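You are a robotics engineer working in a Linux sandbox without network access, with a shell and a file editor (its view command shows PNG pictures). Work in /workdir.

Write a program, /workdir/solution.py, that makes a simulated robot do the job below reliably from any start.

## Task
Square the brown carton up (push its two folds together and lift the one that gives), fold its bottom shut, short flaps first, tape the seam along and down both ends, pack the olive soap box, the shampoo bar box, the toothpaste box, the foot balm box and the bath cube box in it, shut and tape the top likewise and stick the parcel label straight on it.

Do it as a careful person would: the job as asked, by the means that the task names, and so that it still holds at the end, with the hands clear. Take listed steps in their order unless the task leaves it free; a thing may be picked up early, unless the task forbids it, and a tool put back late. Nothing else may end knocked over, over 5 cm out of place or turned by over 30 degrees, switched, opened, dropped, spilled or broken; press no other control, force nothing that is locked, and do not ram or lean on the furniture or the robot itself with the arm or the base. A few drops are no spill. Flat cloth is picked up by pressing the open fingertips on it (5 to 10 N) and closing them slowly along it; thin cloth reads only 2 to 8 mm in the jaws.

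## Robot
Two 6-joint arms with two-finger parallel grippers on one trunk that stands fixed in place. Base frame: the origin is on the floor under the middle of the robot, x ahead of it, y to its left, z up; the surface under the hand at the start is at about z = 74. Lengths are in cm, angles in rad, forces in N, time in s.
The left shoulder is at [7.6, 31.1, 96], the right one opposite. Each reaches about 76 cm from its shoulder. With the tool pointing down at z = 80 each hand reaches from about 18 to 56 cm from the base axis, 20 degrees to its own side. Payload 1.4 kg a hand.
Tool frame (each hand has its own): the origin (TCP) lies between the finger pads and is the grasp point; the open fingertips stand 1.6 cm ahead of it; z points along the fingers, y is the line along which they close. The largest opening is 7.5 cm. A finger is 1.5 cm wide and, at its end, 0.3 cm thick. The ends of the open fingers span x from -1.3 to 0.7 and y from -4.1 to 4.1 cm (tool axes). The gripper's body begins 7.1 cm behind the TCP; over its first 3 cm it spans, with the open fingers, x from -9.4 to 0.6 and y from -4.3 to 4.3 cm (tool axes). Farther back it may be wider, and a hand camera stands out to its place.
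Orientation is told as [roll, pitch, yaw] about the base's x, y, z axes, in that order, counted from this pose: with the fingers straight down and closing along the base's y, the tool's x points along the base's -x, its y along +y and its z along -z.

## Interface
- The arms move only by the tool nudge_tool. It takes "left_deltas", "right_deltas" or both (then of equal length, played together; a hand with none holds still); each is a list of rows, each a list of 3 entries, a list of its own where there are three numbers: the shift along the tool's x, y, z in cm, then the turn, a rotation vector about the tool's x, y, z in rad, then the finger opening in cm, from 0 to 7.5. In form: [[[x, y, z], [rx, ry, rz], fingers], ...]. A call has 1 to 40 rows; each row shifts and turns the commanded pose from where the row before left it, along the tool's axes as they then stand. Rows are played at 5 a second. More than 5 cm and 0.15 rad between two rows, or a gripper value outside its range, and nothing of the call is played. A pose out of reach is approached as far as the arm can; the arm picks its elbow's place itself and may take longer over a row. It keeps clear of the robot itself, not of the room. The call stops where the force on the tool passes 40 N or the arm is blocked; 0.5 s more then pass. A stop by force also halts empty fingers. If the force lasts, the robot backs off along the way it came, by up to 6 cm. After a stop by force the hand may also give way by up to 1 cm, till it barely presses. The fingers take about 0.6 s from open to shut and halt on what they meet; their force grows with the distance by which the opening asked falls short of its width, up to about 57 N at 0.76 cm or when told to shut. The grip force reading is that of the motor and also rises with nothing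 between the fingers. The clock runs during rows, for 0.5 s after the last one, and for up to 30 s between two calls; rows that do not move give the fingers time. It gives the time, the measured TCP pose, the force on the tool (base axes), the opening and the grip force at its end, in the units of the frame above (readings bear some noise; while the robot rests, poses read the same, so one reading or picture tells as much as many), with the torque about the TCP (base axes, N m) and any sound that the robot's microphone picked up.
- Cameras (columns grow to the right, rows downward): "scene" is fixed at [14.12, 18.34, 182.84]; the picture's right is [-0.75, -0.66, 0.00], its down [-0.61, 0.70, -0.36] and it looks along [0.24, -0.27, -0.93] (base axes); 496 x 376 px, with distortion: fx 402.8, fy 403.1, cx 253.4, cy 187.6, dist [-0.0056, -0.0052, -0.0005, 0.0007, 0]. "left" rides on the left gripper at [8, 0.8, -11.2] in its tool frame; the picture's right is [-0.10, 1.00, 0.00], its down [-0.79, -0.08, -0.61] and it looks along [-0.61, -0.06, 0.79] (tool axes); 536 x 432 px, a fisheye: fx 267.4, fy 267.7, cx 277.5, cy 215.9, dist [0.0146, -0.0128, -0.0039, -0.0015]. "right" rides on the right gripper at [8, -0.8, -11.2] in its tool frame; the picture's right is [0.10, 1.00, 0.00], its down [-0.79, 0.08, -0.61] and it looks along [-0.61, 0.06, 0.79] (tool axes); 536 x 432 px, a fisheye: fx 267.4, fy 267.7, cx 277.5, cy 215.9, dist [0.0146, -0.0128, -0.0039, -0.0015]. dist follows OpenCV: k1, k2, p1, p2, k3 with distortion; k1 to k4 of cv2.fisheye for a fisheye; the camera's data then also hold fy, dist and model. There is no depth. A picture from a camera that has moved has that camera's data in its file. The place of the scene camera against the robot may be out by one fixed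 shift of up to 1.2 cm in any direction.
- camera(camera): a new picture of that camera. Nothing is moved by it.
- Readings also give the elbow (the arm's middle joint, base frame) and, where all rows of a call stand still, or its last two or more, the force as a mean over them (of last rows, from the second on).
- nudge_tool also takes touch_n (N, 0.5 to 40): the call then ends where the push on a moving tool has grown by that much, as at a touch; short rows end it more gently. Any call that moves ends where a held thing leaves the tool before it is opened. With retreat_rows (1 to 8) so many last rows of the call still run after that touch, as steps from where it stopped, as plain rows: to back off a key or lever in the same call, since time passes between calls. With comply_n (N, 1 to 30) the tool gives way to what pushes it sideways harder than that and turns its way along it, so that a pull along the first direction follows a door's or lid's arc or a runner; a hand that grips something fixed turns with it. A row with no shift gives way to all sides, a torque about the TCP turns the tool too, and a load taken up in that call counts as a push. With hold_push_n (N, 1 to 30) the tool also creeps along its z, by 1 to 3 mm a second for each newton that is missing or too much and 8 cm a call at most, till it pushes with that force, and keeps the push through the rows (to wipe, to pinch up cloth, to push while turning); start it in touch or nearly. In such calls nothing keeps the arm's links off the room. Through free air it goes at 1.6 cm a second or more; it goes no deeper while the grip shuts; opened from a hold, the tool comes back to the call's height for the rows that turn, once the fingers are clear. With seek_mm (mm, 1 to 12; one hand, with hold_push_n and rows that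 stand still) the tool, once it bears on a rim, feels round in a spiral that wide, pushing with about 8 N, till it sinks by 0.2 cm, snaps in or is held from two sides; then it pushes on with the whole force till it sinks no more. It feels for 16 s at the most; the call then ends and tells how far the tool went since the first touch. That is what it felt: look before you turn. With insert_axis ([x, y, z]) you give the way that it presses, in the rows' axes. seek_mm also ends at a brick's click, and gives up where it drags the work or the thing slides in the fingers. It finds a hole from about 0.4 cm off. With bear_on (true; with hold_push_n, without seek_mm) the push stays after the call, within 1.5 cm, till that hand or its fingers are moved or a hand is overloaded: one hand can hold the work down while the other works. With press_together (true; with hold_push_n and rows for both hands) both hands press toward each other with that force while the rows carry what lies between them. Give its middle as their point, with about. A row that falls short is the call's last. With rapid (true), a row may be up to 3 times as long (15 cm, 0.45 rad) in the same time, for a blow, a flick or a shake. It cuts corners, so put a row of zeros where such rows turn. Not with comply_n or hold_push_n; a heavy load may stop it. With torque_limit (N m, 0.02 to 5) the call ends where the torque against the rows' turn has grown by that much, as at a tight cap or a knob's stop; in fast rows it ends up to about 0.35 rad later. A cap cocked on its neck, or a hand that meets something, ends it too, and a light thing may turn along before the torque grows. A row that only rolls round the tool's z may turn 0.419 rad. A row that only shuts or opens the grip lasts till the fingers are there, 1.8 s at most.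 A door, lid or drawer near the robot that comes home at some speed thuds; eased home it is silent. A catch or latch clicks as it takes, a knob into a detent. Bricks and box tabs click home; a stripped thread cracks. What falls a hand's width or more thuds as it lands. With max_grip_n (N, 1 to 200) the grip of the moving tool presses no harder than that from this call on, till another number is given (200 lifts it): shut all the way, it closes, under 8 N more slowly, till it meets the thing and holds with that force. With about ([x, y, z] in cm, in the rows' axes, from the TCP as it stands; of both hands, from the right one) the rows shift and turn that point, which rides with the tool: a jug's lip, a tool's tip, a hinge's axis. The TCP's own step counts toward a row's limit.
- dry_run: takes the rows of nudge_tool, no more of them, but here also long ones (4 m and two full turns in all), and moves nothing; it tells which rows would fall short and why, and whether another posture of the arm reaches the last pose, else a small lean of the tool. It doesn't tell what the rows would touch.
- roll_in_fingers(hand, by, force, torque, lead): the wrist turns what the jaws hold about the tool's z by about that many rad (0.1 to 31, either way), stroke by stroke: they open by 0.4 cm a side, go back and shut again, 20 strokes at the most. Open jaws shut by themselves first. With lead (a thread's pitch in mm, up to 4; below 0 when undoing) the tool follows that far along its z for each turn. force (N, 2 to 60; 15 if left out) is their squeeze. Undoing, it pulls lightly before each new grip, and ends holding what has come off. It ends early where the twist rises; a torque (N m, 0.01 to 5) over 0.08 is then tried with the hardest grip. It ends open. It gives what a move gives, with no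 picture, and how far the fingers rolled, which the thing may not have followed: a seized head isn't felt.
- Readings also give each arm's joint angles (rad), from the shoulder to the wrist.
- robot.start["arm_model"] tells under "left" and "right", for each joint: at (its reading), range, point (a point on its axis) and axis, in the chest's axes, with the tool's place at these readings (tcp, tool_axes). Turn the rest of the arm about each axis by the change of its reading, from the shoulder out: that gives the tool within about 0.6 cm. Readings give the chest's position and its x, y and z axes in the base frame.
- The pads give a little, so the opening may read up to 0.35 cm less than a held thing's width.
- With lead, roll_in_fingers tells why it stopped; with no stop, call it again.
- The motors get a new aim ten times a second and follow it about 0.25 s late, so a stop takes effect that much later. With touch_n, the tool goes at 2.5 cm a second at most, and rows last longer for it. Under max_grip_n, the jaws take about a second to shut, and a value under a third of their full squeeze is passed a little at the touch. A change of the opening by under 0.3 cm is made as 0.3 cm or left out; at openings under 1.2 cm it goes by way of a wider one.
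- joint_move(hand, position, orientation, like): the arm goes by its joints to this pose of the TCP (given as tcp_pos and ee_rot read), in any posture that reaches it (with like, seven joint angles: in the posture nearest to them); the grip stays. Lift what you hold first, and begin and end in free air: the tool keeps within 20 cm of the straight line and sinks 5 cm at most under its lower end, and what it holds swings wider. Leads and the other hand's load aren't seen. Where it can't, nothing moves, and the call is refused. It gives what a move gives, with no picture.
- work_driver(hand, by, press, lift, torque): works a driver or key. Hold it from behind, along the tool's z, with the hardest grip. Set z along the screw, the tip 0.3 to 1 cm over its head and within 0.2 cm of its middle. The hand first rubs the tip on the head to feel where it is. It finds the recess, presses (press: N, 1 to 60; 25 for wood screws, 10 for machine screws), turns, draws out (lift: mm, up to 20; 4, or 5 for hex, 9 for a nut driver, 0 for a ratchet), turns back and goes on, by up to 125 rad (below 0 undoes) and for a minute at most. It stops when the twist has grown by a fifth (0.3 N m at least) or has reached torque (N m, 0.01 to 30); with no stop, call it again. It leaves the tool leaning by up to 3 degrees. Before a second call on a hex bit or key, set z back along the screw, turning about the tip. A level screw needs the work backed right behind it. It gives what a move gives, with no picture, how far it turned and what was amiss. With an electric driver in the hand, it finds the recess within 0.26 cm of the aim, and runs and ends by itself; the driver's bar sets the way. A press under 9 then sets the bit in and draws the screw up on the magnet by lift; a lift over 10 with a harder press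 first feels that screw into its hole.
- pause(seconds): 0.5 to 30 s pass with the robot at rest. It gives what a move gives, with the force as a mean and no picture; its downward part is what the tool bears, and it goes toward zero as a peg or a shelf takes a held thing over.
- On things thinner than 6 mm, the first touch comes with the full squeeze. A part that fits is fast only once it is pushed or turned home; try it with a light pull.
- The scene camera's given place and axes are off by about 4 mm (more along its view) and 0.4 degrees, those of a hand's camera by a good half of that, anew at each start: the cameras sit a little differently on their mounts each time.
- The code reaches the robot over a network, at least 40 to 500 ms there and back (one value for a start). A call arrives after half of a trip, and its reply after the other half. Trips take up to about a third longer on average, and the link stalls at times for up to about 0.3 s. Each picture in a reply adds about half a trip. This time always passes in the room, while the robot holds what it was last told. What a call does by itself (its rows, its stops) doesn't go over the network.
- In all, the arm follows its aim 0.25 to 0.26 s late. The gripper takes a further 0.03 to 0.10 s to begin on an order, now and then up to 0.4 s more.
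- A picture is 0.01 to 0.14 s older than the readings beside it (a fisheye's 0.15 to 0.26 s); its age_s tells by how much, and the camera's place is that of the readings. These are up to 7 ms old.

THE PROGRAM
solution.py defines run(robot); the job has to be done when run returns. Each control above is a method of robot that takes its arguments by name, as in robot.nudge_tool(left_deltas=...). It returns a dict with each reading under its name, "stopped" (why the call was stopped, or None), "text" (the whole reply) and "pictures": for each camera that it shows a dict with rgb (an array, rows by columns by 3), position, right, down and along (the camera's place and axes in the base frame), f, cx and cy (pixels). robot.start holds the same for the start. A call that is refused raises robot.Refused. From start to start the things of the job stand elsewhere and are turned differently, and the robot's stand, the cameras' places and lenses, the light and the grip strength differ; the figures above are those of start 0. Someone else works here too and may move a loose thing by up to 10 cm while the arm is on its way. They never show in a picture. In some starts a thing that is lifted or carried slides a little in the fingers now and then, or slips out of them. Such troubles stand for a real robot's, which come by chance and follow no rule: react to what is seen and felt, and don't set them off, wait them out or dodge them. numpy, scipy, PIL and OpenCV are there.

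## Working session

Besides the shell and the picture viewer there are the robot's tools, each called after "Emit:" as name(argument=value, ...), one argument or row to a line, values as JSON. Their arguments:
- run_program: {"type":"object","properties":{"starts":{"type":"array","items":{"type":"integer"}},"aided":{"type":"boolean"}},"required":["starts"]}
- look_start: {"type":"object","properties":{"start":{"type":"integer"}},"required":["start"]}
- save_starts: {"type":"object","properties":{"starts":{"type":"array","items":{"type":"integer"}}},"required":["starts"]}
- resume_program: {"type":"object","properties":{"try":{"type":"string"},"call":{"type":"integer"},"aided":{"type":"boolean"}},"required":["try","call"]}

Start 0 reads:
time_s: 0.0
left_tcp_pos: [33.14, 52.06, 95.55]
left_ee_rot: [0.021, 0.0, 0.0]
left_ft_force: [0.3, 0.2, 0.5]
left_moment: [0.01, 0.0, 0.0]
left_finger_gap: 7.5
left_finger_force: 0.1
left_joint angles: [-0.604, 0.428, 0.0, 1.401, 1.3, 1.588, -0.602]
left_elbow: [16.72, 37.3, 120.0]
right_tcp_pos: [25.91, -46.63, 102.06]
right_ee_rot: [-0.018, -0.007, -0.004]
right_ft_force: [0.7, 0.4, 0.1]
right_moment: [-0.02, 0.0, 0.0]
right_finger_gap: 7.5
right_finger_force: 0.0
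right_joint angles: [-0.593, 0.082, 0.0, 1.578, 1.466, 1.581, -0.592]
right_elbow: [9.4, -32.31, 122.31]
chest position: [0.01, 0.0, 96.01]
chest axes: [[1.0, -0.0002, 0.0], [0.0002, 1.0, 0.0], [0.0, 0.0, 1.0]]
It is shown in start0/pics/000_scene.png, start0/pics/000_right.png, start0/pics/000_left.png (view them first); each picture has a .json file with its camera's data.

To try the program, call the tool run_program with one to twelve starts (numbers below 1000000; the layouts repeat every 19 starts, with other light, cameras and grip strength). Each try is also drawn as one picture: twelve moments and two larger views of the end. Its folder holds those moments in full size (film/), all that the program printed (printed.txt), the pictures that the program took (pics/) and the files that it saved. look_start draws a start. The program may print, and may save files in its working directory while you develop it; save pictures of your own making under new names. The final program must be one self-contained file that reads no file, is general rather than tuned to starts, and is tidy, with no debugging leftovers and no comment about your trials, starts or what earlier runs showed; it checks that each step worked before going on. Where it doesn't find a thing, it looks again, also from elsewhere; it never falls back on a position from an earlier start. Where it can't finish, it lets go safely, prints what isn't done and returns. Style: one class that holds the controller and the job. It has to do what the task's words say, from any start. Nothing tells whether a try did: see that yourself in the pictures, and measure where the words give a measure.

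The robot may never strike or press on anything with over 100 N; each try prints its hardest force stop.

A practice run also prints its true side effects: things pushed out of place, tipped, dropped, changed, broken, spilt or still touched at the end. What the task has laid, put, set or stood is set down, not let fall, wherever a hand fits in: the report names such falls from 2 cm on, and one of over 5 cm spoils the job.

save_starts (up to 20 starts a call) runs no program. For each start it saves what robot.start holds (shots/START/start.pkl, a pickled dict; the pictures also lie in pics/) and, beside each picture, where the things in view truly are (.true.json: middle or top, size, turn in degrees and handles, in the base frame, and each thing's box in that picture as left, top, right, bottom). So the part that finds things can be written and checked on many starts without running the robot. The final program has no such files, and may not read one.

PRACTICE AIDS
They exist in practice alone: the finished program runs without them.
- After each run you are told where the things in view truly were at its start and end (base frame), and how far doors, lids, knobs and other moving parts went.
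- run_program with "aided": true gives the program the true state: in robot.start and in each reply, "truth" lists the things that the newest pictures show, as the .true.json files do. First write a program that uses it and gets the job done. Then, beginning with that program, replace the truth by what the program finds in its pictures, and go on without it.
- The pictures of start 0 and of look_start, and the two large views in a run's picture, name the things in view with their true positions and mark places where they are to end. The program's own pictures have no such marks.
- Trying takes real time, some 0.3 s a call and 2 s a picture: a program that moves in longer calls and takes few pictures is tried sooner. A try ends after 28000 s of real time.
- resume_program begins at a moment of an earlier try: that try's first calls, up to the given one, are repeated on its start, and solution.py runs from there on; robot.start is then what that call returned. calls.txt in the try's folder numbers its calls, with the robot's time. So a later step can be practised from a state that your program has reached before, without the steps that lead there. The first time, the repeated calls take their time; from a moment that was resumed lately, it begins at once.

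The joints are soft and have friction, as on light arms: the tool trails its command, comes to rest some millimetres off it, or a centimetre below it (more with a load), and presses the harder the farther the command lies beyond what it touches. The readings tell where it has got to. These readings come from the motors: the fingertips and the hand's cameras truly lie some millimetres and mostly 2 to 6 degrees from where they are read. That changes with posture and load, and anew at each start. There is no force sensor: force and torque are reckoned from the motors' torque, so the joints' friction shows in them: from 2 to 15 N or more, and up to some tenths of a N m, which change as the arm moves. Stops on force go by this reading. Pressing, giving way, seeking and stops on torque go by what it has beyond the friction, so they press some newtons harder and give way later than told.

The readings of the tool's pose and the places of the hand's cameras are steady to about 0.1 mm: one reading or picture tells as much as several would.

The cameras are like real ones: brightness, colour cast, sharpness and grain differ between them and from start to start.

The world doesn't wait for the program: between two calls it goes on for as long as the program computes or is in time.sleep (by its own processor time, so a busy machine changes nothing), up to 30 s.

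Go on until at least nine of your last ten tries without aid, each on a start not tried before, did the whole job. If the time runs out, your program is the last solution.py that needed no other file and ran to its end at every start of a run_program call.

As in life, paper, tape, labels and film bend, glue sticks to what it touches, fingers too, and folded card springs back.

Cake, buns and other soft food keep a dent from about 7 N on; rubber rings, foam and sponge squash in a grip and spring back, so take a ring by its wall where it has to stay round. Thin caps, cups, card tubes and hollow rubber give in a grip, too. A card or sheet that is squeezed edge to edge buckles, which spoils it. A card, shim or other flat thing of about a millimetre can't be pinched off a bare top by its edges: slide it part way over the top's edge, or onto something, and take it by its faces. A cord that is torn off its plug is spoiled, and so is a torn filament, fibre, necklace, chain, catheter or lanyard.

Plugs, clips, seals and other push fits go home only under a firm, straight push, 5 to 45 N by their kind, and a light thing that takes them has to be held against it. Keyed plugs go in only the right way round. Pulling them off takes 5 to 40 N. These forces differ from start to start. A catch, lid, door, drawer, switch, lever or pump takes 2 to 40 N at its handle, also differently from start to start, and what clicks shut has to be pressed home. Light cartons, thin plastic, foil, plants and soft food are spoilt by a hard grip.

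```bash
cd /workdir; ls -laR . | head -50; cat start0/pics/*.json; nproc; free -g; python3 -c "import sys, numpy, scipy, cv2, PIL; print(sys.version, numpy.__version__, scipy.__version__, cv2.__version__, PIL.__version__)"; pip list 2>/dev/null
```

```text
.:
total 16
drwxr-xr-x  4 agent agent 4096 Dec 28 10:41 .
drwxr-xr-x 22 root  root  4096 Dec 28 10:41 ..
drwxr-xr-x  2 agent agent 4096 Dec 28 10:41 pics
drwxr-xr-x  3 agent agent 4096 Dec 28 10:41 start0

./pics:
total 8
drwxr-xr-x 2 agent agent 4096 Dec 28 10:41 .
drwxr-xr-x 4 agent agent 4096 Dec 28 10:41 ..

./start0:
total 12
drwxr-xr-x 3 agent agent 4096 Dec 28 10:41 .
drwxr-xr-x 4 agent agent 4096 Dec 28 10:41 ..
drwxr-xr-x 2 agent agent 4096 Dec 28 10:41 pics

./start0/pics:
total 968
drwxr-xr-x 2 agent agent   4096 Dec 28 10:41 .
drwxr-xr-x 3 agent agent   4096 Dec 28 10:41 ..
-rw-r--r-- 1 agent agent    272 Jan  1  1970 000_left.json
-rw-r--r-- 1 agent agent 336492 Jan  1  1970 000_left.png
-rw-r--r-- 1 agent agent    276 Jan  1  1970 000_right.json
-rw-r--r-- 1 agent agent 317640 Jan  1  1970 000_right.png
-rw-r--r-- 1 agent agent    277 Jan  1  1970 000_scene.json
-rw-r--r-- 1 agent agent 307339 Jan  1  1970 000_scene.png
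{"position": [25.23, 52.51, 106.68], "right": [0.097, 0.9951, 0.0217], "down": [0.7861, -0.09, 0.6115], "along": [0.6104, -0.0422, -0.7909], "f": 267.4, "cx": 277.5, "cy": 215.9, "fy": 267.7, "dist": [0.0146, -0.0128, -0.0039, -0.0015], "model": "fisheye", "age_s": 0.202}{"position": [17.87, -47.19, 113.12], "right": [-0.0945, 0.9954, -0.0182], "down": [0.7821, 0.0855, 0.6172], "along": [0.6159, 0.0441, -0.7866], "f": 267.4, "cx": 277.5, "cy": 215.9, "fy": 267.7, "dist": [0.0146, -0.0128, -0.0039, -0.0015], "model": "fisheye", "age_s": 0.218}{"position": [14.12, 18.34, 182.84], "right": [-0.7529, -0.6582, 0.0], "down": [-0.6145, 0.7029, -0.3581], "along": [0.2357, -0.2696, -0.9337], "f": 402.8, "cx": 253.4, "cy": 187.6, "fy": 403.1, "dist": [-0.0056, -0.0052, -0.0005, 0.0007, 0], "model": "radial", "age_s": 0.097}2
               total        used        free      shared  buff/cache   available
Mem:               3           0           3           0           0           3
Swap:              0           0           0
3.13.15 (main, Aug  5 2026, 12:25:43) [GCC 15.3.0] 2.3.5 1.16.1 4.12.0 12.3.0
```

View /workdir/start0/pics/000_scene.png

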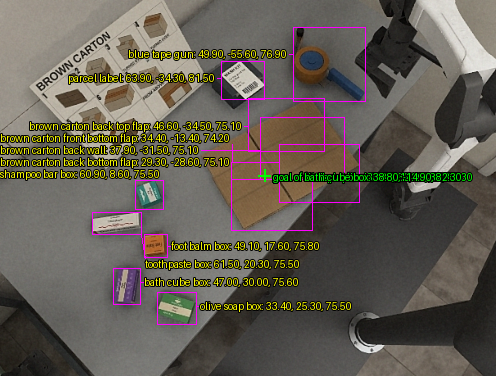

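View /workdir/start0/pics/000_left.png

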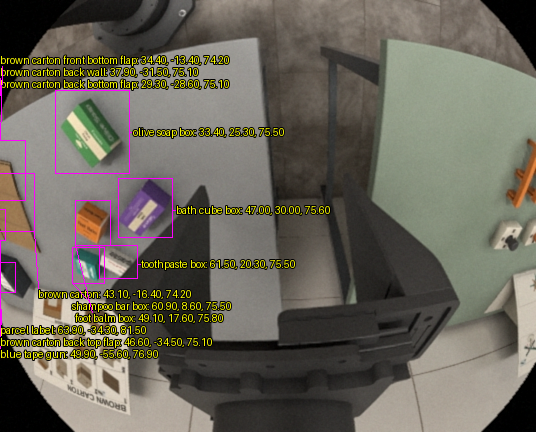

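View /workdir/start0/pics/000_right.png

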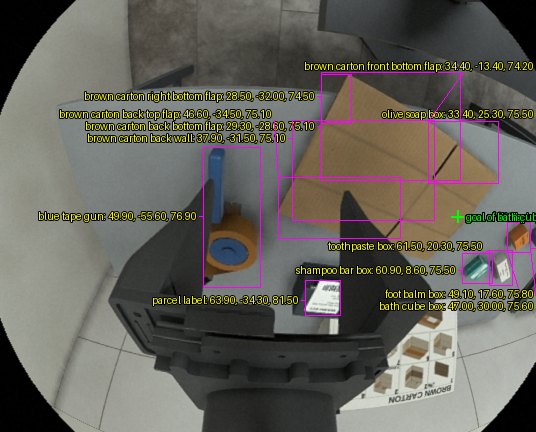

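Emit:
save_starts(
  starts=[0,1,2,3,4,5,6,7,8,9,10,11,12,13,14,15,16,17,18],
)

```text
shots/0: start.pkl, pics/000_scene.true.json, pics/000_right.true.json, pics/000_left.true.json
shots/1: start.pkl, pics/000_scene.true.json, pics/000_right.true.json, pics/000_left.true.json
shots/2: start.pkl, pics/000_scene.true.json, pics/000_right.true.json, pics/000_left.true.json
shots/3: start.pkl, pics/000_scene.true.json, pics/000_right.true.json, pics/000_left.true.json
shots/4: start.pkl, pics/000_scene.true.json, pics/000_right.true.json, pics/000_left.true.json
shots/5: start.pkl, pics/000_scene.true.json, pics/000_right.true.json, pics/000_left.true.json
shots/6: start.pkl, pics/000_scene.true.json, pics/000_right.true.json, pics/000_left.true.json
shots/7: start.pkl, pics/000_scene.true.json, pics/000_right.true.json, pics/000_left.true.json
shots/8: start.pkl, pics/000_scene.true.json, pics/000_right.true.json, pics/000_left.true.json
shots/9: start.pkl, pics/000_scene.true.json, pics/000_right.true.json, pics/000_left.true.json
shots/10: start.pkl, pics/000_scene.true.json, pics/000_right.true.json, pics/000_left.true.json
shots/11: start.pkl, pics/000_scene.true.json, pics/000_right.true.json, pics/000_left.true.json
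shots/12: start.pkl, pics/000_scene.true.json, pics/000_right.true.json, pics/000_left.true.json
shots/13: start.pkl, pics/000_scene.true.json, pics/000_right.true.json, pics/000_left.true.json
shots/14: start.pkl, pics/000_scene.true.json, pics/000_right.true.json, pics/000_left.true.json
shots/15: start.pkl, pics/000_scene.true.json, pics/000_right.true.json, pics/000_left.true.json
shots/16: start.pkl, pics/000_scene.true.json, pics/000_right.true.json, pics/000_left.true.json
shots/17: start.pkl, pics/000_scene.true.json, pics/000_right.true.json, pics/000_left.true.json
shots/18: start.pkl, pics/000_scene.true.json, pics/000_right.true.json, pics/000_left.true.json
```

```bash
cd /workdir; ls shots/0/pics; cat shots/0/pics/000_scene.true.json; echo; cat shots/0/pics/000_right.true.json; echo; python3 -c "
import pickle, numpy as np
s=pickle.load(open('shots/0/start.pkl','rb'))
for k,v in s.items():
    if k=='pictures':
        for c,p in v.items():
            print(c,{a:(b if a!='rgb' else b.shape) for a,b in p.items()})
    else: print(k,repr(v))
"
```

```text
000_left.json
000_left.png
000_left.true.json
000_right.json
000_right.png
000_right.true.json
000_scene.json
000_scene.png
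000_scene.true.json
{"time_s": 0.0, "things": [{"name": "brown carton", "centre": [43.1, -16.4, 74.2], "size": [23.0, 10.1, 0.4], "yaw": -109.0, "tilt": 0, "foot_top_z": [74.0, 74.3]}, {"name": "olive soap box", "centre": [33.4, 25.3, 75.5], "size": [8.2, 5.4, 3.0], "yaw": 24.0, "tilt": 0, "foot_top_z": [74.0, 77.0], "box": [157, 292, 196, 324]}, {"name": "brown carton inside", "top": [38.8, -14.9, 82.3], "size": [21.8, 14.8], "yaw": -109.0}, {"name": "shampoo bar box", "centre": [60.9, 8.6, 75.5], "size": [5.8, 5.6, 3.0], "yaw": 154.0, "tilt": 0, "foot_top_z": [74.0, 77.0], "box": [135, 180, 163, 209]}, {"name": "toothpaste box", "centre": [61.5, 20.3, 75.5], "size": [12.5, 3.6, 3.0], "yaw": -130.0, "tilt": 0, "foot_top_z": [74.0, 77.0], "box": [92, 212, 141, 234]}, {"name": "foot balm box", "centre": [49.1, 17.6, 75.8], "size": [5.2, 5.0, 3.6], "yaw": 49.0, "tilt": 0, "foot_top_z": [74.0, 77.6], "box": [144, 234, 167, 257]}, {"name": "bath cube box", "centre": [47.0, 30.0, 75.6], "size": [8.5, 4.6, 3.2], "yaw": -52.0, "tilt": 0, "foot_top_z": [74.0, 77.2], "box": [113, 268, 140, 304]}, {"name": "parcel label", "centre": [63.9, -34.3, 81.5], "size": [7.6, 11.4, 0.0], "yaw": -98.0, "tilt": 0, "foot_top_z": [81.4, 81.6], "box": [221, 61, 264, 99]}, {"name": "brown carton right bottom flap", "centre": [28.5, -32.0, 74.5], "handles": [[26.3, -28.5, 74.4]], "moves": "turns", "axis": [0.32, 0.95, -0.03], "pivot": [32.4, -33.3, 74.5], "now": -0.0, "shut_open": [90.0, 0.0]}, {"name": "brown carton back bottom flap", "centre": [29.3, -28.6, 75.1], "handles": [[25.0, -31.1, 75.1]], "moves": "turns", "axis": [-0.32, -0.95, 0.0], "pivot": [33.1, -29.9, 75.1], "now": 0.0, "shut_open": [90.0, 0.0], "box": [279, 144, 359, 202]}, {"name": "brown carton back wall", "centre": [37.9, -31.5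, 75.1], "moves": "turns", "axis": [-0.95, 0.32, 0.0], "pivot": [34.2, -42.4, 74.9], "now": 178.0, "shut_open": [90.0, 0.0], "box": [260, 117, 344, 179]}, {"name": "brown carton back top flap", "centre": [46.6, -34.5, 75.1], "handles": [[49.6, -35.5, 75.1]], "moves": "turns", "axis": [0.32, 0.95, 0.0], "pivot": [42.7, -33.1, 75.1], "now": 0.0, "shut_open": [90.0, 0.0], "box": [248, 98, 324, 151]}, {"name": "blue tape gun", "centre": [49.9, -55.6, 76.9], "size": [30.7, 12.5, 5.8], "yaw": -4.0, "tilt": 0, "foot_top_z": [74.0, 79.8], "handles": [[40.4, -56.6, 76.9]], "box": [293, 27, 365, 101]}, {"name": "brown carton front bottom flap", "centre": [34.4, -13.4, 74.2], "handles": [[32.6, -8.9, 74.2]], "moves": "turns", "axis": [0.32, 0.95, 0.0], "pivot": [38.3, -14.7, 74.2], "now": 0.0, "shut_open": [90.0, 0.0], "box": [231, 179, 312, 230]}]}
{"time_s": 0.0, "things": [{"name": "brown carton", "centre": [43.1, -16.4, 74.2], "size": [23.0, 10.1, 0.4], "yaw": -109.0, "tilt": 0, "foot_top_z": [74.0, 74.3]}, {"name": "olive soap box", "centre": [33.4, 25.3, 75.5], "size": [8.2, 5.4, 3.0], "yaw": 24.0, "tilt": 0, "foot_top_z": [74.0, 77.0], "box": [544, 168, 570, 209]}, {"name": "brown carton inside", "top": [38.8, -14.9, 82.3], "size": [21.8, 14.8], "yaw": -109.0}, {"name": "shampoo bar box", "centre": [60.9, 8.6, 75.5], "size": [5.8, 5.6, 3.0], "yaw": 154.0, "tilt": 0, "foot_top_z": [74.0, 77.0], "box": [462, 253, 492, 283]}, {"name": "toothpaste box", "centre": [61.5, 20.3, 75.5], "size": [12.5, 3.6, 3.0], "yaw": -130.0, "tilt": 0, "foot_top_z": [74.0, 77.0], "box": [489, 250, 512, 285]}, {"name": "foot balm box", "centre": [49.1, 17.6, 75.8], "size": [5.2, 5.0, 3.6], "yaw": 49.0, "tilt": 0, "foot_top_z": [74.0, 77.6], "box": [507, 222, 530, 252]}, {"name": "bath cube box", "centre":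 [47.0, 30.0, 75.6], "size": [8.5, 4.6, 3.2], "yaw": -52.0, "tilt": 0, "foot_top_z": [74.0, 77.2], "box": [530, 217, 556, 248]}, {"name": "parcel label", "centre": [63.9, -34.3, 81.5], "size": [7.6, 11.4, 0.0], "yaw": -98.0, "tilt": 0, "foot_top_z": [81.4, 81.6], "box": [305, 280, 340, 315]}, {"name": "brown carton right bottom flap", "centre": [28.5, -32.0, 74.5], "handles": [[26.3, -28.5, 74.4]], "moves": "turns", "axis": [0.32, 0.95, -0.03], "pivot": [32.4, -33.3, 74.5], "now": -0.0, "shut_open": [90.0, 0.0], "box": [321, 74, 351, 123]}, {"name": "brown carton back bottom flap", "centre": [29.3, -28.6, 75.1], "handles": [[25.0, -31.1, 75.1]], "moves": "turns", "axis": [-0.32, -0.95, 0.0], "pivot": [33.1, -29.9, 75.1], "now": 0.0, "shut_open": [90.0, 0.0], "box": [321, 72, 460, 180]}, {"name": "brown carton back wall", "centre": [37.9, -31.5, 75.1], "moves": "turns", "axis": [-0.95, 0.32, 0.0], "pivot": [34.2, -42.4, 74.9], "now": 178.0, "shut_open": [90.0, 0.0], "box": [292, 120, 434, 220]}, {"name": "brown carton back top flap", "centre": [46.6, -34.5, 75.1], "handles": [[49.6, -35.5, 75.1]], "moves": "turns", "axis": [0.32, 0.95, 0.0], "pivot": [42.7, -33.1, 75.1], "now": 0.0, "shut_open": [90.0, 0.0], "box": [278, 177, 400, 238]}, {"name": "blue tape gun", "centre": [49.9, -55.6, 76.9], "size": [30.7, 12.5, 5.8], "yaw": -4.0, "tilt": 0, "foot_top_z": [74.0, 79.8], "handles": [[40.4, -56.6, 76.9]], "box": [203, 147, 260, 287]}, {"name": "brown carton front bottom flap", "centre": [34.4, -13.4, 74.2], "handles": [[32.6, -8.9, 74.2]], "moves": "turns", "axis": [0.32, 0.95, 0.0], "pivot": [38.3, -14.7, 74.2], "now": 0.0, "shut_open": [90.0, 0.0], "box": [428, 121, 498, 183]}]}
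stopped None
text 'time_s: 0.0\nleft_tcp_pos: [33.14, 52.06, 95.55]\nleft_ee_rot: [0.021, 0.0, 0.0]\nleft_ft_force: [0.3, 0.2, 0.5]\nleft_moment: [0.01, 0.0, 0.0]\nleft_finger_gap: 7.5\nleft_finger_force: 0.1\nleft_joint angles: [-0.604, 0.428, 0.0, 1.401, 1.3, 1.588, -0.602]\nleft_elbow: [16.72, 37.3, 120.0]\nright_tcp_pos: [25.91, -46.63, 102.06]\nright_ee_rot: [-0.018, -0.007, -0.004]\nright_ft_force: [0.7, 0.4, 0.1]\nright_moment: [-0.02, 0.0, 0.0]\nright_finger_gap: 7.5\nright_finger_force: 0.0\nright_joint angles: [-0.593, 0.082, 0.0, 1.578, 1.466, 1.581, -0.592]\nright_elbow: [9.4, -32.31, 122.31]\nchest position: [0.01, 0.0, 96.01]\nchest axes: [[1.0, -0.0002, 0.0], [0.0002, 1.0, 0.0], [0.0, 0.0, 1.0]]'
time_s 0.0
left_tcp_pos [33.14, 52.06, 95.55]
left_ee_rot [0.021, 0.0, 0.0]
left_ft_force [0.3, 0.2, 0.5]
left_moment [0.01, 0.0, 0.0]
left_finger_gap 7.5
left_finger_force 0.1
left_joint angles [-0.604, 0.428, 0.0, 1.401, 1.3, 1.588, -0.602]
left_elbow [16.72, 37.3, 120.0]
right_tcp_pos [25.91, -46.63, 102.06]
right_ee_rot [-0.018, -0.007, -0.004]
right_ft_force [0.7, 0.4, 0.1]
right_moment [-0.02, 0.0, 0.0]
right_finger_gap 7.5
right_finger_force 0.0
right_joint angles [-0.593, 0.082, 0.0, 1.578, 1.466, 1.581, -0.592]
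right_elbow [9.4, -32.31, 122.31]
chest position [0.01, 0.0, 96.01]
chest axes [[1.0, -0.0002, 0.0], [0.0002, 1.0, 0.0], [0.0, 0.0, 1.0]]
scene {'position': array([ 14.12,  18.34, 182.84]), 'right': array([-0.7529, -0.6582,  0.    ]), 'down': array([-0.6145,  0.7029, -0.3581]), 'along': array([ 0.2357, -0.2696, -0.9337]), 'f': 402.8, 'cx': 253.4, 'cy': 187.6, 'fy': 403.1, 'dist': array([-0.0056, -0.0052, -0.0005,  0.0007,  0.    ]), 'model': 'radial', 'age_s': 0.097, 'rgb': (376, 496, 3)}
right {'position': array([ 17.87, -47.19, 113.12]), 'right': array([-0.0945,  0.9954, -0.0182]), 'down': array([0.7821, 0.0855, 0.6172]), 'along': array([ 0.6159,  0.0441, -0.7866]), 'f': 267.4, 'cx': 277.5, 'cy': 215.9, 'fy': 267.7, 'dist': array([ 0.0146, -0.0128, -0.0039, -0.0015]), 'model': 'fisheye', 'age_s': 0.218, 'rgb': (432, 536, 3)}
left {'position': array([ 25.23,  52.51, 106.68]), 'right': array([0.097 , 0.9951, 0.0217]), 'down': array([ 0.7861, -0.09  ,  0.6115]), 'along': array([ 0.6104, -0.0422, -0.7909]), 'f': 267.4, 'cx': 277.5, 'cy': 215.9, 'fy': 267.7, 'dist': array([ 0.0146, -0.0128, -0.0039, -0.0015]), 'model': 'fisheye', 'age_s': 0.202, 'rgb': (432, 536, 3)}
arm_model {'left': {'at': [-0.60301, 0.42761, 0.0, 1.40132, 1.29975, 1.58825, -0.60231], 'range': [[-2.58309, 3.01942], [-1.53589, 2.05949], [0.0, 0.0], [0.03491, 3.05433], [-1.53589, 1.53589], [0.03491, 3.10669], [-2.05949, 2.05949]], 'point': [[6.0, 30.0, -4.09], [7.65, 31.13, 0.0], [7.65, 31.13, 0.0], [16.67, 37.34, 24.02], [37.44, 51.64, 23.57], [40.77, 53.94, 16.22], [37.52, 51.78, 12.64]], 'axis': [[0.0, 0.0, -1.0], [-0.5672, 0.8236, 0.0], [0.0, 0.0, 0.0], [-0.5672, 0.8236, 0.0], [-0.5672, 0.8236, 0.0], [0.8235, 0.5671, 0.013], [-0.0008, -0.0217, 0.9998]], 'slides': [False, False, False, False, False, False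, False], 'tcp': [33.13, 52.06, -0.46], 'tool_axes': [[-1.0, -0.0009, -0.0008], [-0.0009, 0.9998, 0.0217], [0.0008, 0.0217, -0.9998]]}, 'right': {'at': [-0.59376, 0.08151, 0.0, 1.57865, 1.46573, 1.58127, -0.59114], 'range': [[-2.58309, 3.01942], [-1.53589, 2.05949], [0.0, 0.0], [0.03491, 3.05433], [-1.53589, 1.53589], [0.03491, 3.10669], [-2.05949, 2.05949]], 'point': [[6.0, -30.0, -4.09], [7.66, -31.12, 0.0], [7.66, -31.12, 0.0], [9.44, -32.32, 26.31], [30.11, -46.27, 30.1], [33.48, -48.55, 22.77], [30.23, -46.4, 19.18]], 'axis': [[0.0, 0.0, 1.0], [0.5594, 0.8289, 0.0], [0.0, 0.0, 0.0], [0.5594, 0.8289, 0.0], [0.5594, 0.8289, 0.0], [-0.8288, 0.5594, -0.0159], [0.0073, -0.0175, -0.9998]], 'slides': [False, False, False, False, False, False, False], 'tcp': [25.93, -46.62, 6.05], 'tool_axes': [[-1.0, 0.0026, -0.0074], [0.0027, 0.9998, -0.0175], [0.0073, -0.0175, -0.9998]]}}
```

```bash
cd /workdir; mkdir -p w; python3 -c "
import pickle, numpy as np, cv2, json
ims=[]
for i in range(19):
    s=pickle.load(open(f'shots/{i}/start.pkl','rb'))
    im=s['pictures']['scene']['rgb'][:,:,::-1].copy()
    print(i, im.shape, s['pictures']['scene']['position'], s['pictures']['scene']['along'], s['pictures']['scene']['f'], s['chest position'], s['left_tcp_pos'], s['right_tcp_pos'])
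    im=cv2.resize(im,(496,376))
    cv2.putText(im,str(i),(5,25),0,0.9,(0,255,255),2)
    ims.append(im)
ims.append(np.zeros_like(ims[0]))
for k in range(2):
    a=ims[k*10:k*10+10]+[np.zeros_like(ims[0])]*2
    cv2.imwrite(f'w/all{k}.png',np.vstack([np.hstack(a[r*4:r*4+4]) for r in range(3)]))
s=pickle.load(open(f'shots/0/start.pkl','rb'))
cv2.imwrite('w/s0.png',cv2.resize(s['pictures']['scene']['rgb'][:,:,::-1],None,fx=3,fy=3,interpolation=cv2.INTER_CUBIC))
cv2.imwrite('w/r0.png',cv2.resize(s['pictures']['right']['rgb'][:,:,::-1],None,fx=3,fy=3,interpolation=cv2.INTER_CUBIC))
for i in range(19):
    t=json.load(open(f'shots/{i}/pics/000_scene.true.json'))['things']
    print('--',i)
    for o in t:
        if 'size' in o: print('  ',o['name'],o.get('centre',o.get('top')),o['size'],o['yaw'])
"
```

```text
0 (376, 496, 3) [ 14.12  18.34 182.84] [ 0.2357 -0.2696 -0.9337] 402.8 [0.01, 0.0, 96.01] [33.14, 52.06, 95.55] [25.91, -46.63, 102.06]
1 (376, 496, 3) [ 19.37   2.85 187.71] [ 1.105e-01  3.000e-04 -9.939e-01] 395.2 [0.0, -0.01, 96.0] [31.56, 10.95, 95.59] [34.67, -18.96, 95.54]
2 (376, 496, 3) [ 29.    41.43 183.27] [ 0.1456 -0.3032 -0.9418] 426.8 [0.0, 0.02, 96.0] [25.43, 59.42, 95.58] [27.22, -2.27, 95.52]
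3 (376, 496, 3) [ 17.58  -3.5  186.77] [ 0.1514  0.0748 -0.9856] 375.9 [0.0, 0.01, 95.98] [23.25, 49.25, 99.0] [28.3, -42.97, 99.05]
4 (376, 496, 3) [ 27.64  -6.2  181.32] [ 0.1112  0.0399 -0.993 ] 352.2 [0.0, -0.02, 96.0] [30.57, 13.7, 97.98] [25.72, -9.5, 102.0]
5 (376, 496, 3) [ 26.87 -30.97 186.76] [ 0.176   0.2436 -0.9538] 400.6 [-0.0, -0.01, 96.0] [33.36, 51.83, 95.53] [32.07, -53.27, 95.57]
6 (376, 496, 3) [ 27.67  23.57 187.93] [ 0.1916 -0.2429 -0.9509] 412.4 [0.01, -0.0, 96.01] [32.66, 52.43, 95.53] [35.89, -16.49, 95.55]
7 (376, 496, 3) [  2.7   36.27 209.11] [ 0.2353 -0.2216 -0.9463] 497.6 [-0.02, 0.0, 95.99] [37.06, 27.2, 95.49] [31.78, -10.58, 95.55]
8 (376, 496, 3) [ 12.32  14.1  189.12] [ 0.2307 -0.2048 -0.9512] 421.9 [-0.0, -0.01, 96.0] [27.6, 44.93, 95.38] [28.82, -16.82, 99.01]
9 (376, 496, 3) [ 22.45   2.98 184.09] [ 0.2036 -0.019  -0.9789] 476.3 [0.01, 0.0, 95.99] [32.37, 22.93, 98.89] [31.59, -10.73, 95.52]
10 (376, 496, 3) [ 33.83  21.47 177.34] [ 0.1469 -0.2579 -0.9549] 371.5 [0.01, 0.01, 96.0] [32.34, 8.3, 95.61] [30.57, -13.49, 97.66]
11 (376, 496, 3) [  4.51  35.82 211.76] [ 0.3072 -0.1626 -0.9377] 506.5 [-0.01, 0.0, 95.99] [29.74, 26.29, 95.53] [27.17, -2.51, 95.51]
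12 (376, 496, 3) [ 21.19  10.79 185.61] [ 0.135  -0.0225 -0.9906] 409.9 [-0.0, -0.0, 96.01] [29.16, 16.22, 98.69] [32.18, -8.52, 95.55]
13 (376, 496, 3) [ 24.54  32.49 183.03] [ 0.1882 -0.2954 -0.9367] 405.5 [0.02, 0.0, 96.0] [25.92, 46.27, 101.29] [30.19, -14.34, 99.16]
14 (376, 496, 3) [ 12.51  14.37 187.5 ] [ 0.225  -0.0829 -0.9708] 392.2 [0.01, 0.02, 96.01] [28.11, 43.65, 98.16] [32.58, -22.14, 95.55]
15 (376, 496, 3) [ 29.38  14.43 182.01] [ 0.071  -0.1207 -0.9901] 339.5 [0.0, -0.0, 96.01] [30.26, 38.55, 95.32] [28.64, -27.54, 101.32]
16 (376, 496, 3) [ 31.46 -26.77 181.22] [ 0.176   0.338  -0.9245] 418.9 [0.0, -0.0, 96.0] [29.21, 26.73, 102.29] [27.0, -2.5, 95.49]
17 (376, 496, 3) [ 27.03  31.26 181.73] [ 0.1708 -0.3157 -0.9334] 442.8 [0.0, -0.01, 95.99] [25.47, 47.08, 97.59] [30.89, -12.52, 95.58]
18 (376, 496, 3) [ 15.3   -7.46 187.22] [ 0.1273  0.034  -0.9913] 421.9 [-0.0, 0.01, 96.02] [29.67, 40.38, 95.2] [31.1, -24.31, 102.76]
-- 0
   brown carton [43.1, -16.4, 74.2] [23.0, 10.1, 0.4] -109.0
   olive soap box [33.4, 25.3, 75.5] [8.2, 5.4, 3.0] 24.0
   brown carton inside [38.8, -14.9, 82.3] [21.8, 14.8] -109.0
   shampoo bar box [60.9, 8.6, 75.5] [5.8, 5.6, 3.0] 154.0
   toothpaste box [61.5, 20.3, 75.5] [12.5, 3.6, 3.0] -130.0
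   foot balm box [49.1, 17.6, 75.8] [5.2, 5.0, 3.6] 49.0
   bath cube box [47.0, 30.0, 75.6] [8.5, 4.6, 3.2] -52.0
   parcel label [63.9, -34.3, 81.5] [7.6, 11.4, 0.0] -98.0
   blue tape gun [49.9, -55.6, 76.9] [30.7, 12.5, 5.8] -4.0
-- 1
   brown carton [27.8, -8.3, 74.2] [23.0, 10.1, 0.4] -92.0
   olive soap box [52.7, 16.8, 75.5] [8.2, 5.4, 3.0] -159.0
   brown carton inside [23.3, -8.2, 82.3] [21.8, 14.8] -92.0
   shampoo bar box [22.2, 17.4, 75.5] [5.8, 5.6, 3.0] -127.0
   toothpaste box [42.9, 14.0, 75.5] [12.5, 3.6, 3.0] 101.0
   foot balm box [53.2, -6.2, 75.8] [5.2, 5.0, 3.6] -11.0
   bath cube box [49.7, 33.6, 75.6] [8.5, 4.6, 3.2] -122.0
   parcel label [58.7, -36.7, 81.5] [7.6, 11.4, 0.0] -84.0
-- 2
   brown carton [44.0, 3.0, 74.2] [23.0, 10.1, 0.4] -90.0
   olive soap box [35.2, 26.6, 75.5] [8.2, 5.4, 3.0] -101.0
   brown carton inside [39.5, 3.0, 82.3] [21.8, 14.8] -90.0
   shampoo bar box [44.3, 42.5, 75.5] [5.8, 5.6, 3.0] -156.0
   toothpaste box [50.1, 30.3, 75.5] [12.5, 3.6, 3.0] -177.0
   foot balm box [47.8, 18.9, 75.8] [5.2, 5.0, 3.6] -34.0
   bath cube box [61.0, 40.5, 75.6] [8.5, 4.6, 3.2] 54.0
   parcel label [66.0, -25.0, 81.5] [7.6, 11.4, 0.0] -90.0
-- 3
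   brown carton [28.8, -5.6, 74.2] [23.0, 10.1, 0.4] -66.0
   olive soap box [28.3, 23.9, 75.5] [8.2, 5.4, 3.0] -98.0
   brown carton inside [24.8, -7.4, 82.3] [21.8, 14.8] -66.0
   shampoo bar box [32.6, 46.3, 75.5] [5.8, 5.6, 3.0] -104.0
   toothpaste box [53.8, 0.1, 75.5] [12.5, 3.6, 3.0] 0.0
   foot balm box [49.9, 40.3, 75.8] [5.2, 5.0, 3.6] 21.0
   bath cube box [48.4, 17.4, 75.6] [8.5, 4.6, 3.2] -114.0
   parcel label [59.5, -30.9, 81.5] [7.6, 11.4, 0.0] -114.0
   blue tape gun [36.2, -48.5, 76.9] [30.7, 12.5, 5.8] 22.0
   label feeder [61.8, -31.9, 77.7] [12.0, 11.8, 7.5] -114.0
-- 4
   brown carton [34.8, -8.5, 74.2] [23.0, 10.1, 0.4] -82.0
   olive soap box [30.2, 10.1, 75.5] [8.2, 5.4, 3.0] 96.0
   brown carton inside [30.4, -9.2, 82.3] [21.8, 14.8] -82.0
   shampoo bar box [34.7, 20.8, 75.5] [5.8, 5.6, 3.0] -177.0
   toothpaste box [57.1, 4.9, 75.5] [12.5, 3.6, 3.0] -29.0
   foot balm box [36.3, 31.1, 75.8] [5.2, 5.0, 3.6] 107.0
   bath cube box [63.8, 17.7, 75.6] [8.5, 4.6, 3.2] -143.0
   parcel label [61.6, -34.8, 81.5] [7.6, 11.4, 0.0] -91.0
-- 5
   brown carton [44.0, -12.0, 74.2] [23.0, 10.1, 0.4] -90.0
   olive soap box [44.8, 6.3, 75.5] [8.2, 5.4, 3.0] -65.0
   brown carton inside [39.5, -12.0, 82.3] [21.8, 14.8] -90.0
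   shampoo bar box [37.7, 28.2, 75.5] [5.8, 5.6, 3.0] -122.0
   toothpaste box [54.5, 16.3, 75.5] [12.5, 3.6, 3.0] 179.0
   foot balm box [66.4, 9.1, 75.8] [5.2, 5.0, 3.6] 12.0
   bath cube box [59.9, 25.6, 75.6] [8.5, 4.6, 3.2] 12.0
   parcel label [72.4, -41.0, 81.5] [7.6, 11.4, 0.0] -62.0
   blue tape gun [47.9, -46.9, 76.9] [30.7, 12.5, 5.8] 16.0
-- 6
   brown carton [47.4, -10.2, 74.2] [23.0, 10.1, 0.4] -113.0
   olive soap box [32.1, 18.6, 75.5] [8.2, 5.4, 3.0] 82.0
   brown carton inside [43.3, -8.5, 82.3] [21.8, 14.8] -113.0
   shampoo bar box [45.4, 20.6, 75.5] [5.8, 5.6, 3.0] -57.0
   toothpaste box [60.6, 16.3, 75.5] [12.5, 3.6, 3.0] 8.0
   foot balm box [68.0, -8.0, 75.8] [5.2, 5.0, 3.6] 33.0
   bath cube box [45.4, 34.0, 75.6] [8.5, 4.6, 3.2] 52.0
   parcel label [72.0, -36.4, 81.5] [7.6, 11.4, 0.0] -106.0
-- 7
   brown carton [34.0, -2.0, 74.2] [23.0, 10.1, 0.4] -90.0
   olive soap box [21.1, 14.8, 75.5] [8.2, 5.4, 3.0] 146.0
   brown carton inside [29.5, -2.0, 82.3] [21.8, 14.8] -90.0
   shampoo bar box [34.6, 37.7, 75.5] [5.8, 5.6, 3.0] 32.0
   toothpaste box [46.9, 18.1, 75.5] [12.5, 3.6, 3.0] 171.0
   foot balm box [52.9, 4.9, 75.8] [5.2, 5.0, 3.6] 54.0
   bath cube box [50.2, 37.0, 75.6] [8.5, 4.6, 3.2] -21.0
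   parcel label [56.0, -30.0, 81.5] [7.6, 11.4, 0.0] -90.0
-- 8
   brown carton [29.3, -10.4, 74.2] [23.0, 10.1, 0.4] -76.0
   olive soap box [48.3, 12.2, 75.5] [8.2, 5.4, 3.0] 81.0
   brown carton inside [25.0, -11.5, 82.3] [21.8, 14.8] -76.0
   shampoo bar box [36.2, 12.4, 75.5] [5.8, 5.6, 3.0] 173.0
   toothpaste box [26.3, 24.8, 75.5] [12.5, 3.6, 3.0] 5.0
   foot balm box [52.6, -15.8, 75.8] [5.2, 5.0, 3.6] 30.0
   bath cube box [49.3, 26.1, 75.6] [8.5, 4.6, 3.2] 54.0
   parcel label [64.8, -35.9, 81.5] [7.6, 11.4, 0.0] -63.0
-- 9
   brown carton [43.5, -4.0, 74.2] [23.0, 10.1, 0.4] -92.0
   olive soap box [64.8, 28.6, 75.5] [8.2, 5.4, 3.0] 84.0
   brown carton inside [39.1, -3.8, 82.3] [21.8, 14.8] -92.0
   shampoo bar box [45.2, 16.5, 75.5] [5.8, 5.6, 3.0] 61.0
   toothpaste box [48.1, 35.6, 75.5] [12.5, 3.6, 3.0] -96.0
   foot balm box [54.1, 23.3, 75.8] [5.2, 5.0, 3.6] -109.0
   bath cube box [32.2, 35.6, 75.6] [8.5, 4.6, 3.2] 62.0
   parcel label [69.4, -31.8, 81.5] [7.6, 11.4, 0.0] -66.0
-- 10
   brown carton [49.0, -12.0, 74.2] [23.0, 10.1, 0.4] -90.0
   olive soap box [67.0, -5.3, 75.5] [8.2, 5.4, 3.0] 80.0
   brown carton inside [44.5, -12.0, 82.3] [21.8, 14.8] -90.0
   shampoo bar box [41.2, 14.7, 75.5] [5.8, 5.6, 3.0] -173.0
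   toothpaste box [39.0, 27.4, 75.5] [12.5, 3.6, 3.0] -172.0
   foot balm box [71.0, 13.0, 75.8] [5.2, 5.0, 3.6] 151.0
   bath cube box [59.7, 20.7, 75.6] [8.5, 4.6, 3.2] 161.0
   parcel label [71.0, -40.0, 81.5] [7.6, 11.4, 0.0] -90.0
-- 11
   olive soap box [27.0, 38.0, 75.5] [8.2, 5.4, 3.0] -171.0
   brown carton inside [38.0, 2.5, 82.3] [21.8, 14.8] -108.0
   shampoo bar box [37.7, 25.4, 75.5] [5.8, 5.6, 3.0] 52.0
   toothpaste box [54.0, 18.7, 75.5] [12.5, 3.6, 3.0] -9.0
   foot balm box [49.4, 43.7, 75.8] [5.2, 5.0, 3.6] 39.0
   bath cube box [57.4, 31.6, 75.6] [8.5, 4.6, 3.2] 100.0
   parcel label [66.1, -27.1, 81.5] [7.6, 11.4, 0.0] -95.0
   blue tape gun [43.3, -39.1, 76.9] [30.7, 12.5, 5.8] 17.0
-- 12
   brown carton [33.3, -0.6, 74.2] [23.0, 10.1, 0.4] -58.0
   olive soap box [27.9, 21.5, 75.5] [8.2, 5.4, 3.0] 109.0
   brown carton inside [29.5, -3.0, 82.3] [21.8, 14.8] -58.0
   shampoo bar box [32.4, 40.9, 75.5] [5.8, 5.6, 3.0] -169.0
   toothpaste box [37.7, 27.0, 75.5] [12.5, 3.6, 3.0] 115.0
   foot balm box [58.9, 0.1, 75.8] [5.2, 5.0, 3.6] 45.0
   bath cube box [54.2, 15.2, 75.6] [8.5, 4.6, 3.2] 93.0
   parcel label [59.1, -32.8, 81.5] [7.6, 11.4, 0.0] -87.0
-- 13
   brown carton [44.2, -6.5, 74.2] [23.0, 10.1, 0.4] -82.0
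   olive soap box [48.7, 33.0, 75.5] [8.2, 5.4, 3.0] -101.0
   brown carton inside [39.8, -7.1, 82.3] [21.8, 14.8] -82.0
   shampoo bar box [38.2, 35.6, 75.5] [5.8, 5.6, 3.0] -175.0
   toothpaste box [44.3, 16.3, 75.5] [12.5, 3.6, 3.0] 161.0
   foot balm box [66.6, -17.0, 75.8] [5.2, 5.0, 3.6] 125.0
   bath cube box [66.2, 1.9, 75.6] [8.5, 4.6, 3.2] -72.0
   parcel label [68.5, -32.9, 81.5] [7.6, 11.4, 0.0] -111.0
-- 14
   brown carton [28.6, -7.9, 74.2] [23.0, 10.1, 0.4] -62.0
   olive soap box [51.8, 2.5, 75.5] [8.2, 5.4, 3.0] 100.0
   brown carton inside [24.6, -10.0, 82.3] [21.8, 14.8] -62.0
   shampoo bar box [23.8, 9.3, 75.5] [5.8, 5.6, 3.0] 96.0
   toothpaste box [31.4, 21.0, 75.5] [12.5, 3.6, 3.0] 179.0
   foot balm box [55.9, -17.0, 75.8] [5.2, 5.0, 3.6] 84.0
   bath cube box [48.5, 13.4, 75.6] [8.5, 4.6, 3.2] -47.0
   parcel label [62.7, -35.2, 81.5] [7.6, 11.4, 0.0] -93.0
-- 15
   brown carton [24.6, -18.1, 74.2] [23.0, 10.1, 0.4] -129.0
   olive soap box [62.6, -17.4, 75.5] [8.2, 5.4, 3.0] -175.0
   brown carton inside [21.1, -15.3, 82.3] [21.8, 14.8] -129.0
   shampoo bar box [39.0, 9.3, 75.5] [5.8, 5.6, 3.0] 115.0
   toothpaste box [49.9, 3.3, 75.5] [12.5, 3.6, 3.0] -65.0
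   foot balm box [69.1, -4.3, 75.8] [5.2, 5.0, 3.6] -19.0
   bath cube box [42.8, -8.5, 75.6] [8.5, 4.6, 3.2] 92.0
   parcel label [28.3, -47.1, 81.5] [7.6, 11.4, 0.0] -149.0
   label feeder [29.7, -49.4, 77.7] [12.0, 11.8, 7.5] -149.0
-- 16
   olive soap box [66.8, 31.8, 75.5] [8.2, 5.4, 3.0] 117.0
   brown carton inside [44.5, 6.3, 82.3] [21.8, 14.8] -80.0
   shampoo bar box [42.0, 42.5, 75.5] [5.8, 5.6, 3.0] -154.0
   toothpaste box [71.0, 17.3, 75.5] [12.5, 3.6, 3.0] 75.0
   foot balm box [37.4, 22.2, 75.8] [5.2, 5.0, 3.6] -80.0
   bath cube box [47.0, 28.3, 75.6] [8.5, 4.6, 3.2] -98.0
   parcel label [74.5, -27.7, 81.5] [7.6, 11.4, 0.0] -102.0
-- 17
   brown carton [44.0, -7.0, 74.2] [23.0, 10.1, 0.4] -90.0
   olive soap box [37.2, 25.6, 75.5] [8.2, 5.4, 3.0] -82.0
   brown carton inside [39.5, -7.0, 82.3] [21.8, 14.8] -90.0
   shampoo bar box [47.0, 14.9, 75.5] [5.8, 5.6, 3.0] 52.0
   toothpaste box [51.0, 26.6, 75.5] [12.5, 3.6, 3.0] 82.0
   foot balm box [61.7, 2.4, 75.8] [5.2, 5.0, 3.6] -160.0
   bath cube box [64.6, 19.1, 75.6] [8.5, 4.6, 3.2] -110.0
   parcel label [66.0, -35.0, 81.5] [7.6, 11.4, 0.0] -90.0
-- 18
   brown carton [29.0, -17.0, 74.2] [23.0, 10.1, 0.4] -90.0
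   olive soap box [19.8, 8.0, 75.5] [8.2, 5.4, 3.0] 22.0
   brown carton inside [24.5, -17.0, 82.3] [21.8, 14.8] -90.0
   shampoo bar box [48.9, 11.4, 75.5] [5.8, 5.6, 3.0] -55.0
   toothpaste box [22.4, 17.0, 75.5] [12.5, 3.6, 3.0] 14.0
   foot balm box [52.3, -9.2, 75.8] [5.2, 5.0, 3.6] -37.0
   bath cube box [38.0, 0.4, 75.6] [8.5, 4.6, 3.2] 54.0
   parcel label [51.0, -45.0, 81.5] [7.6, 11.4, 0.0] -90.0
```

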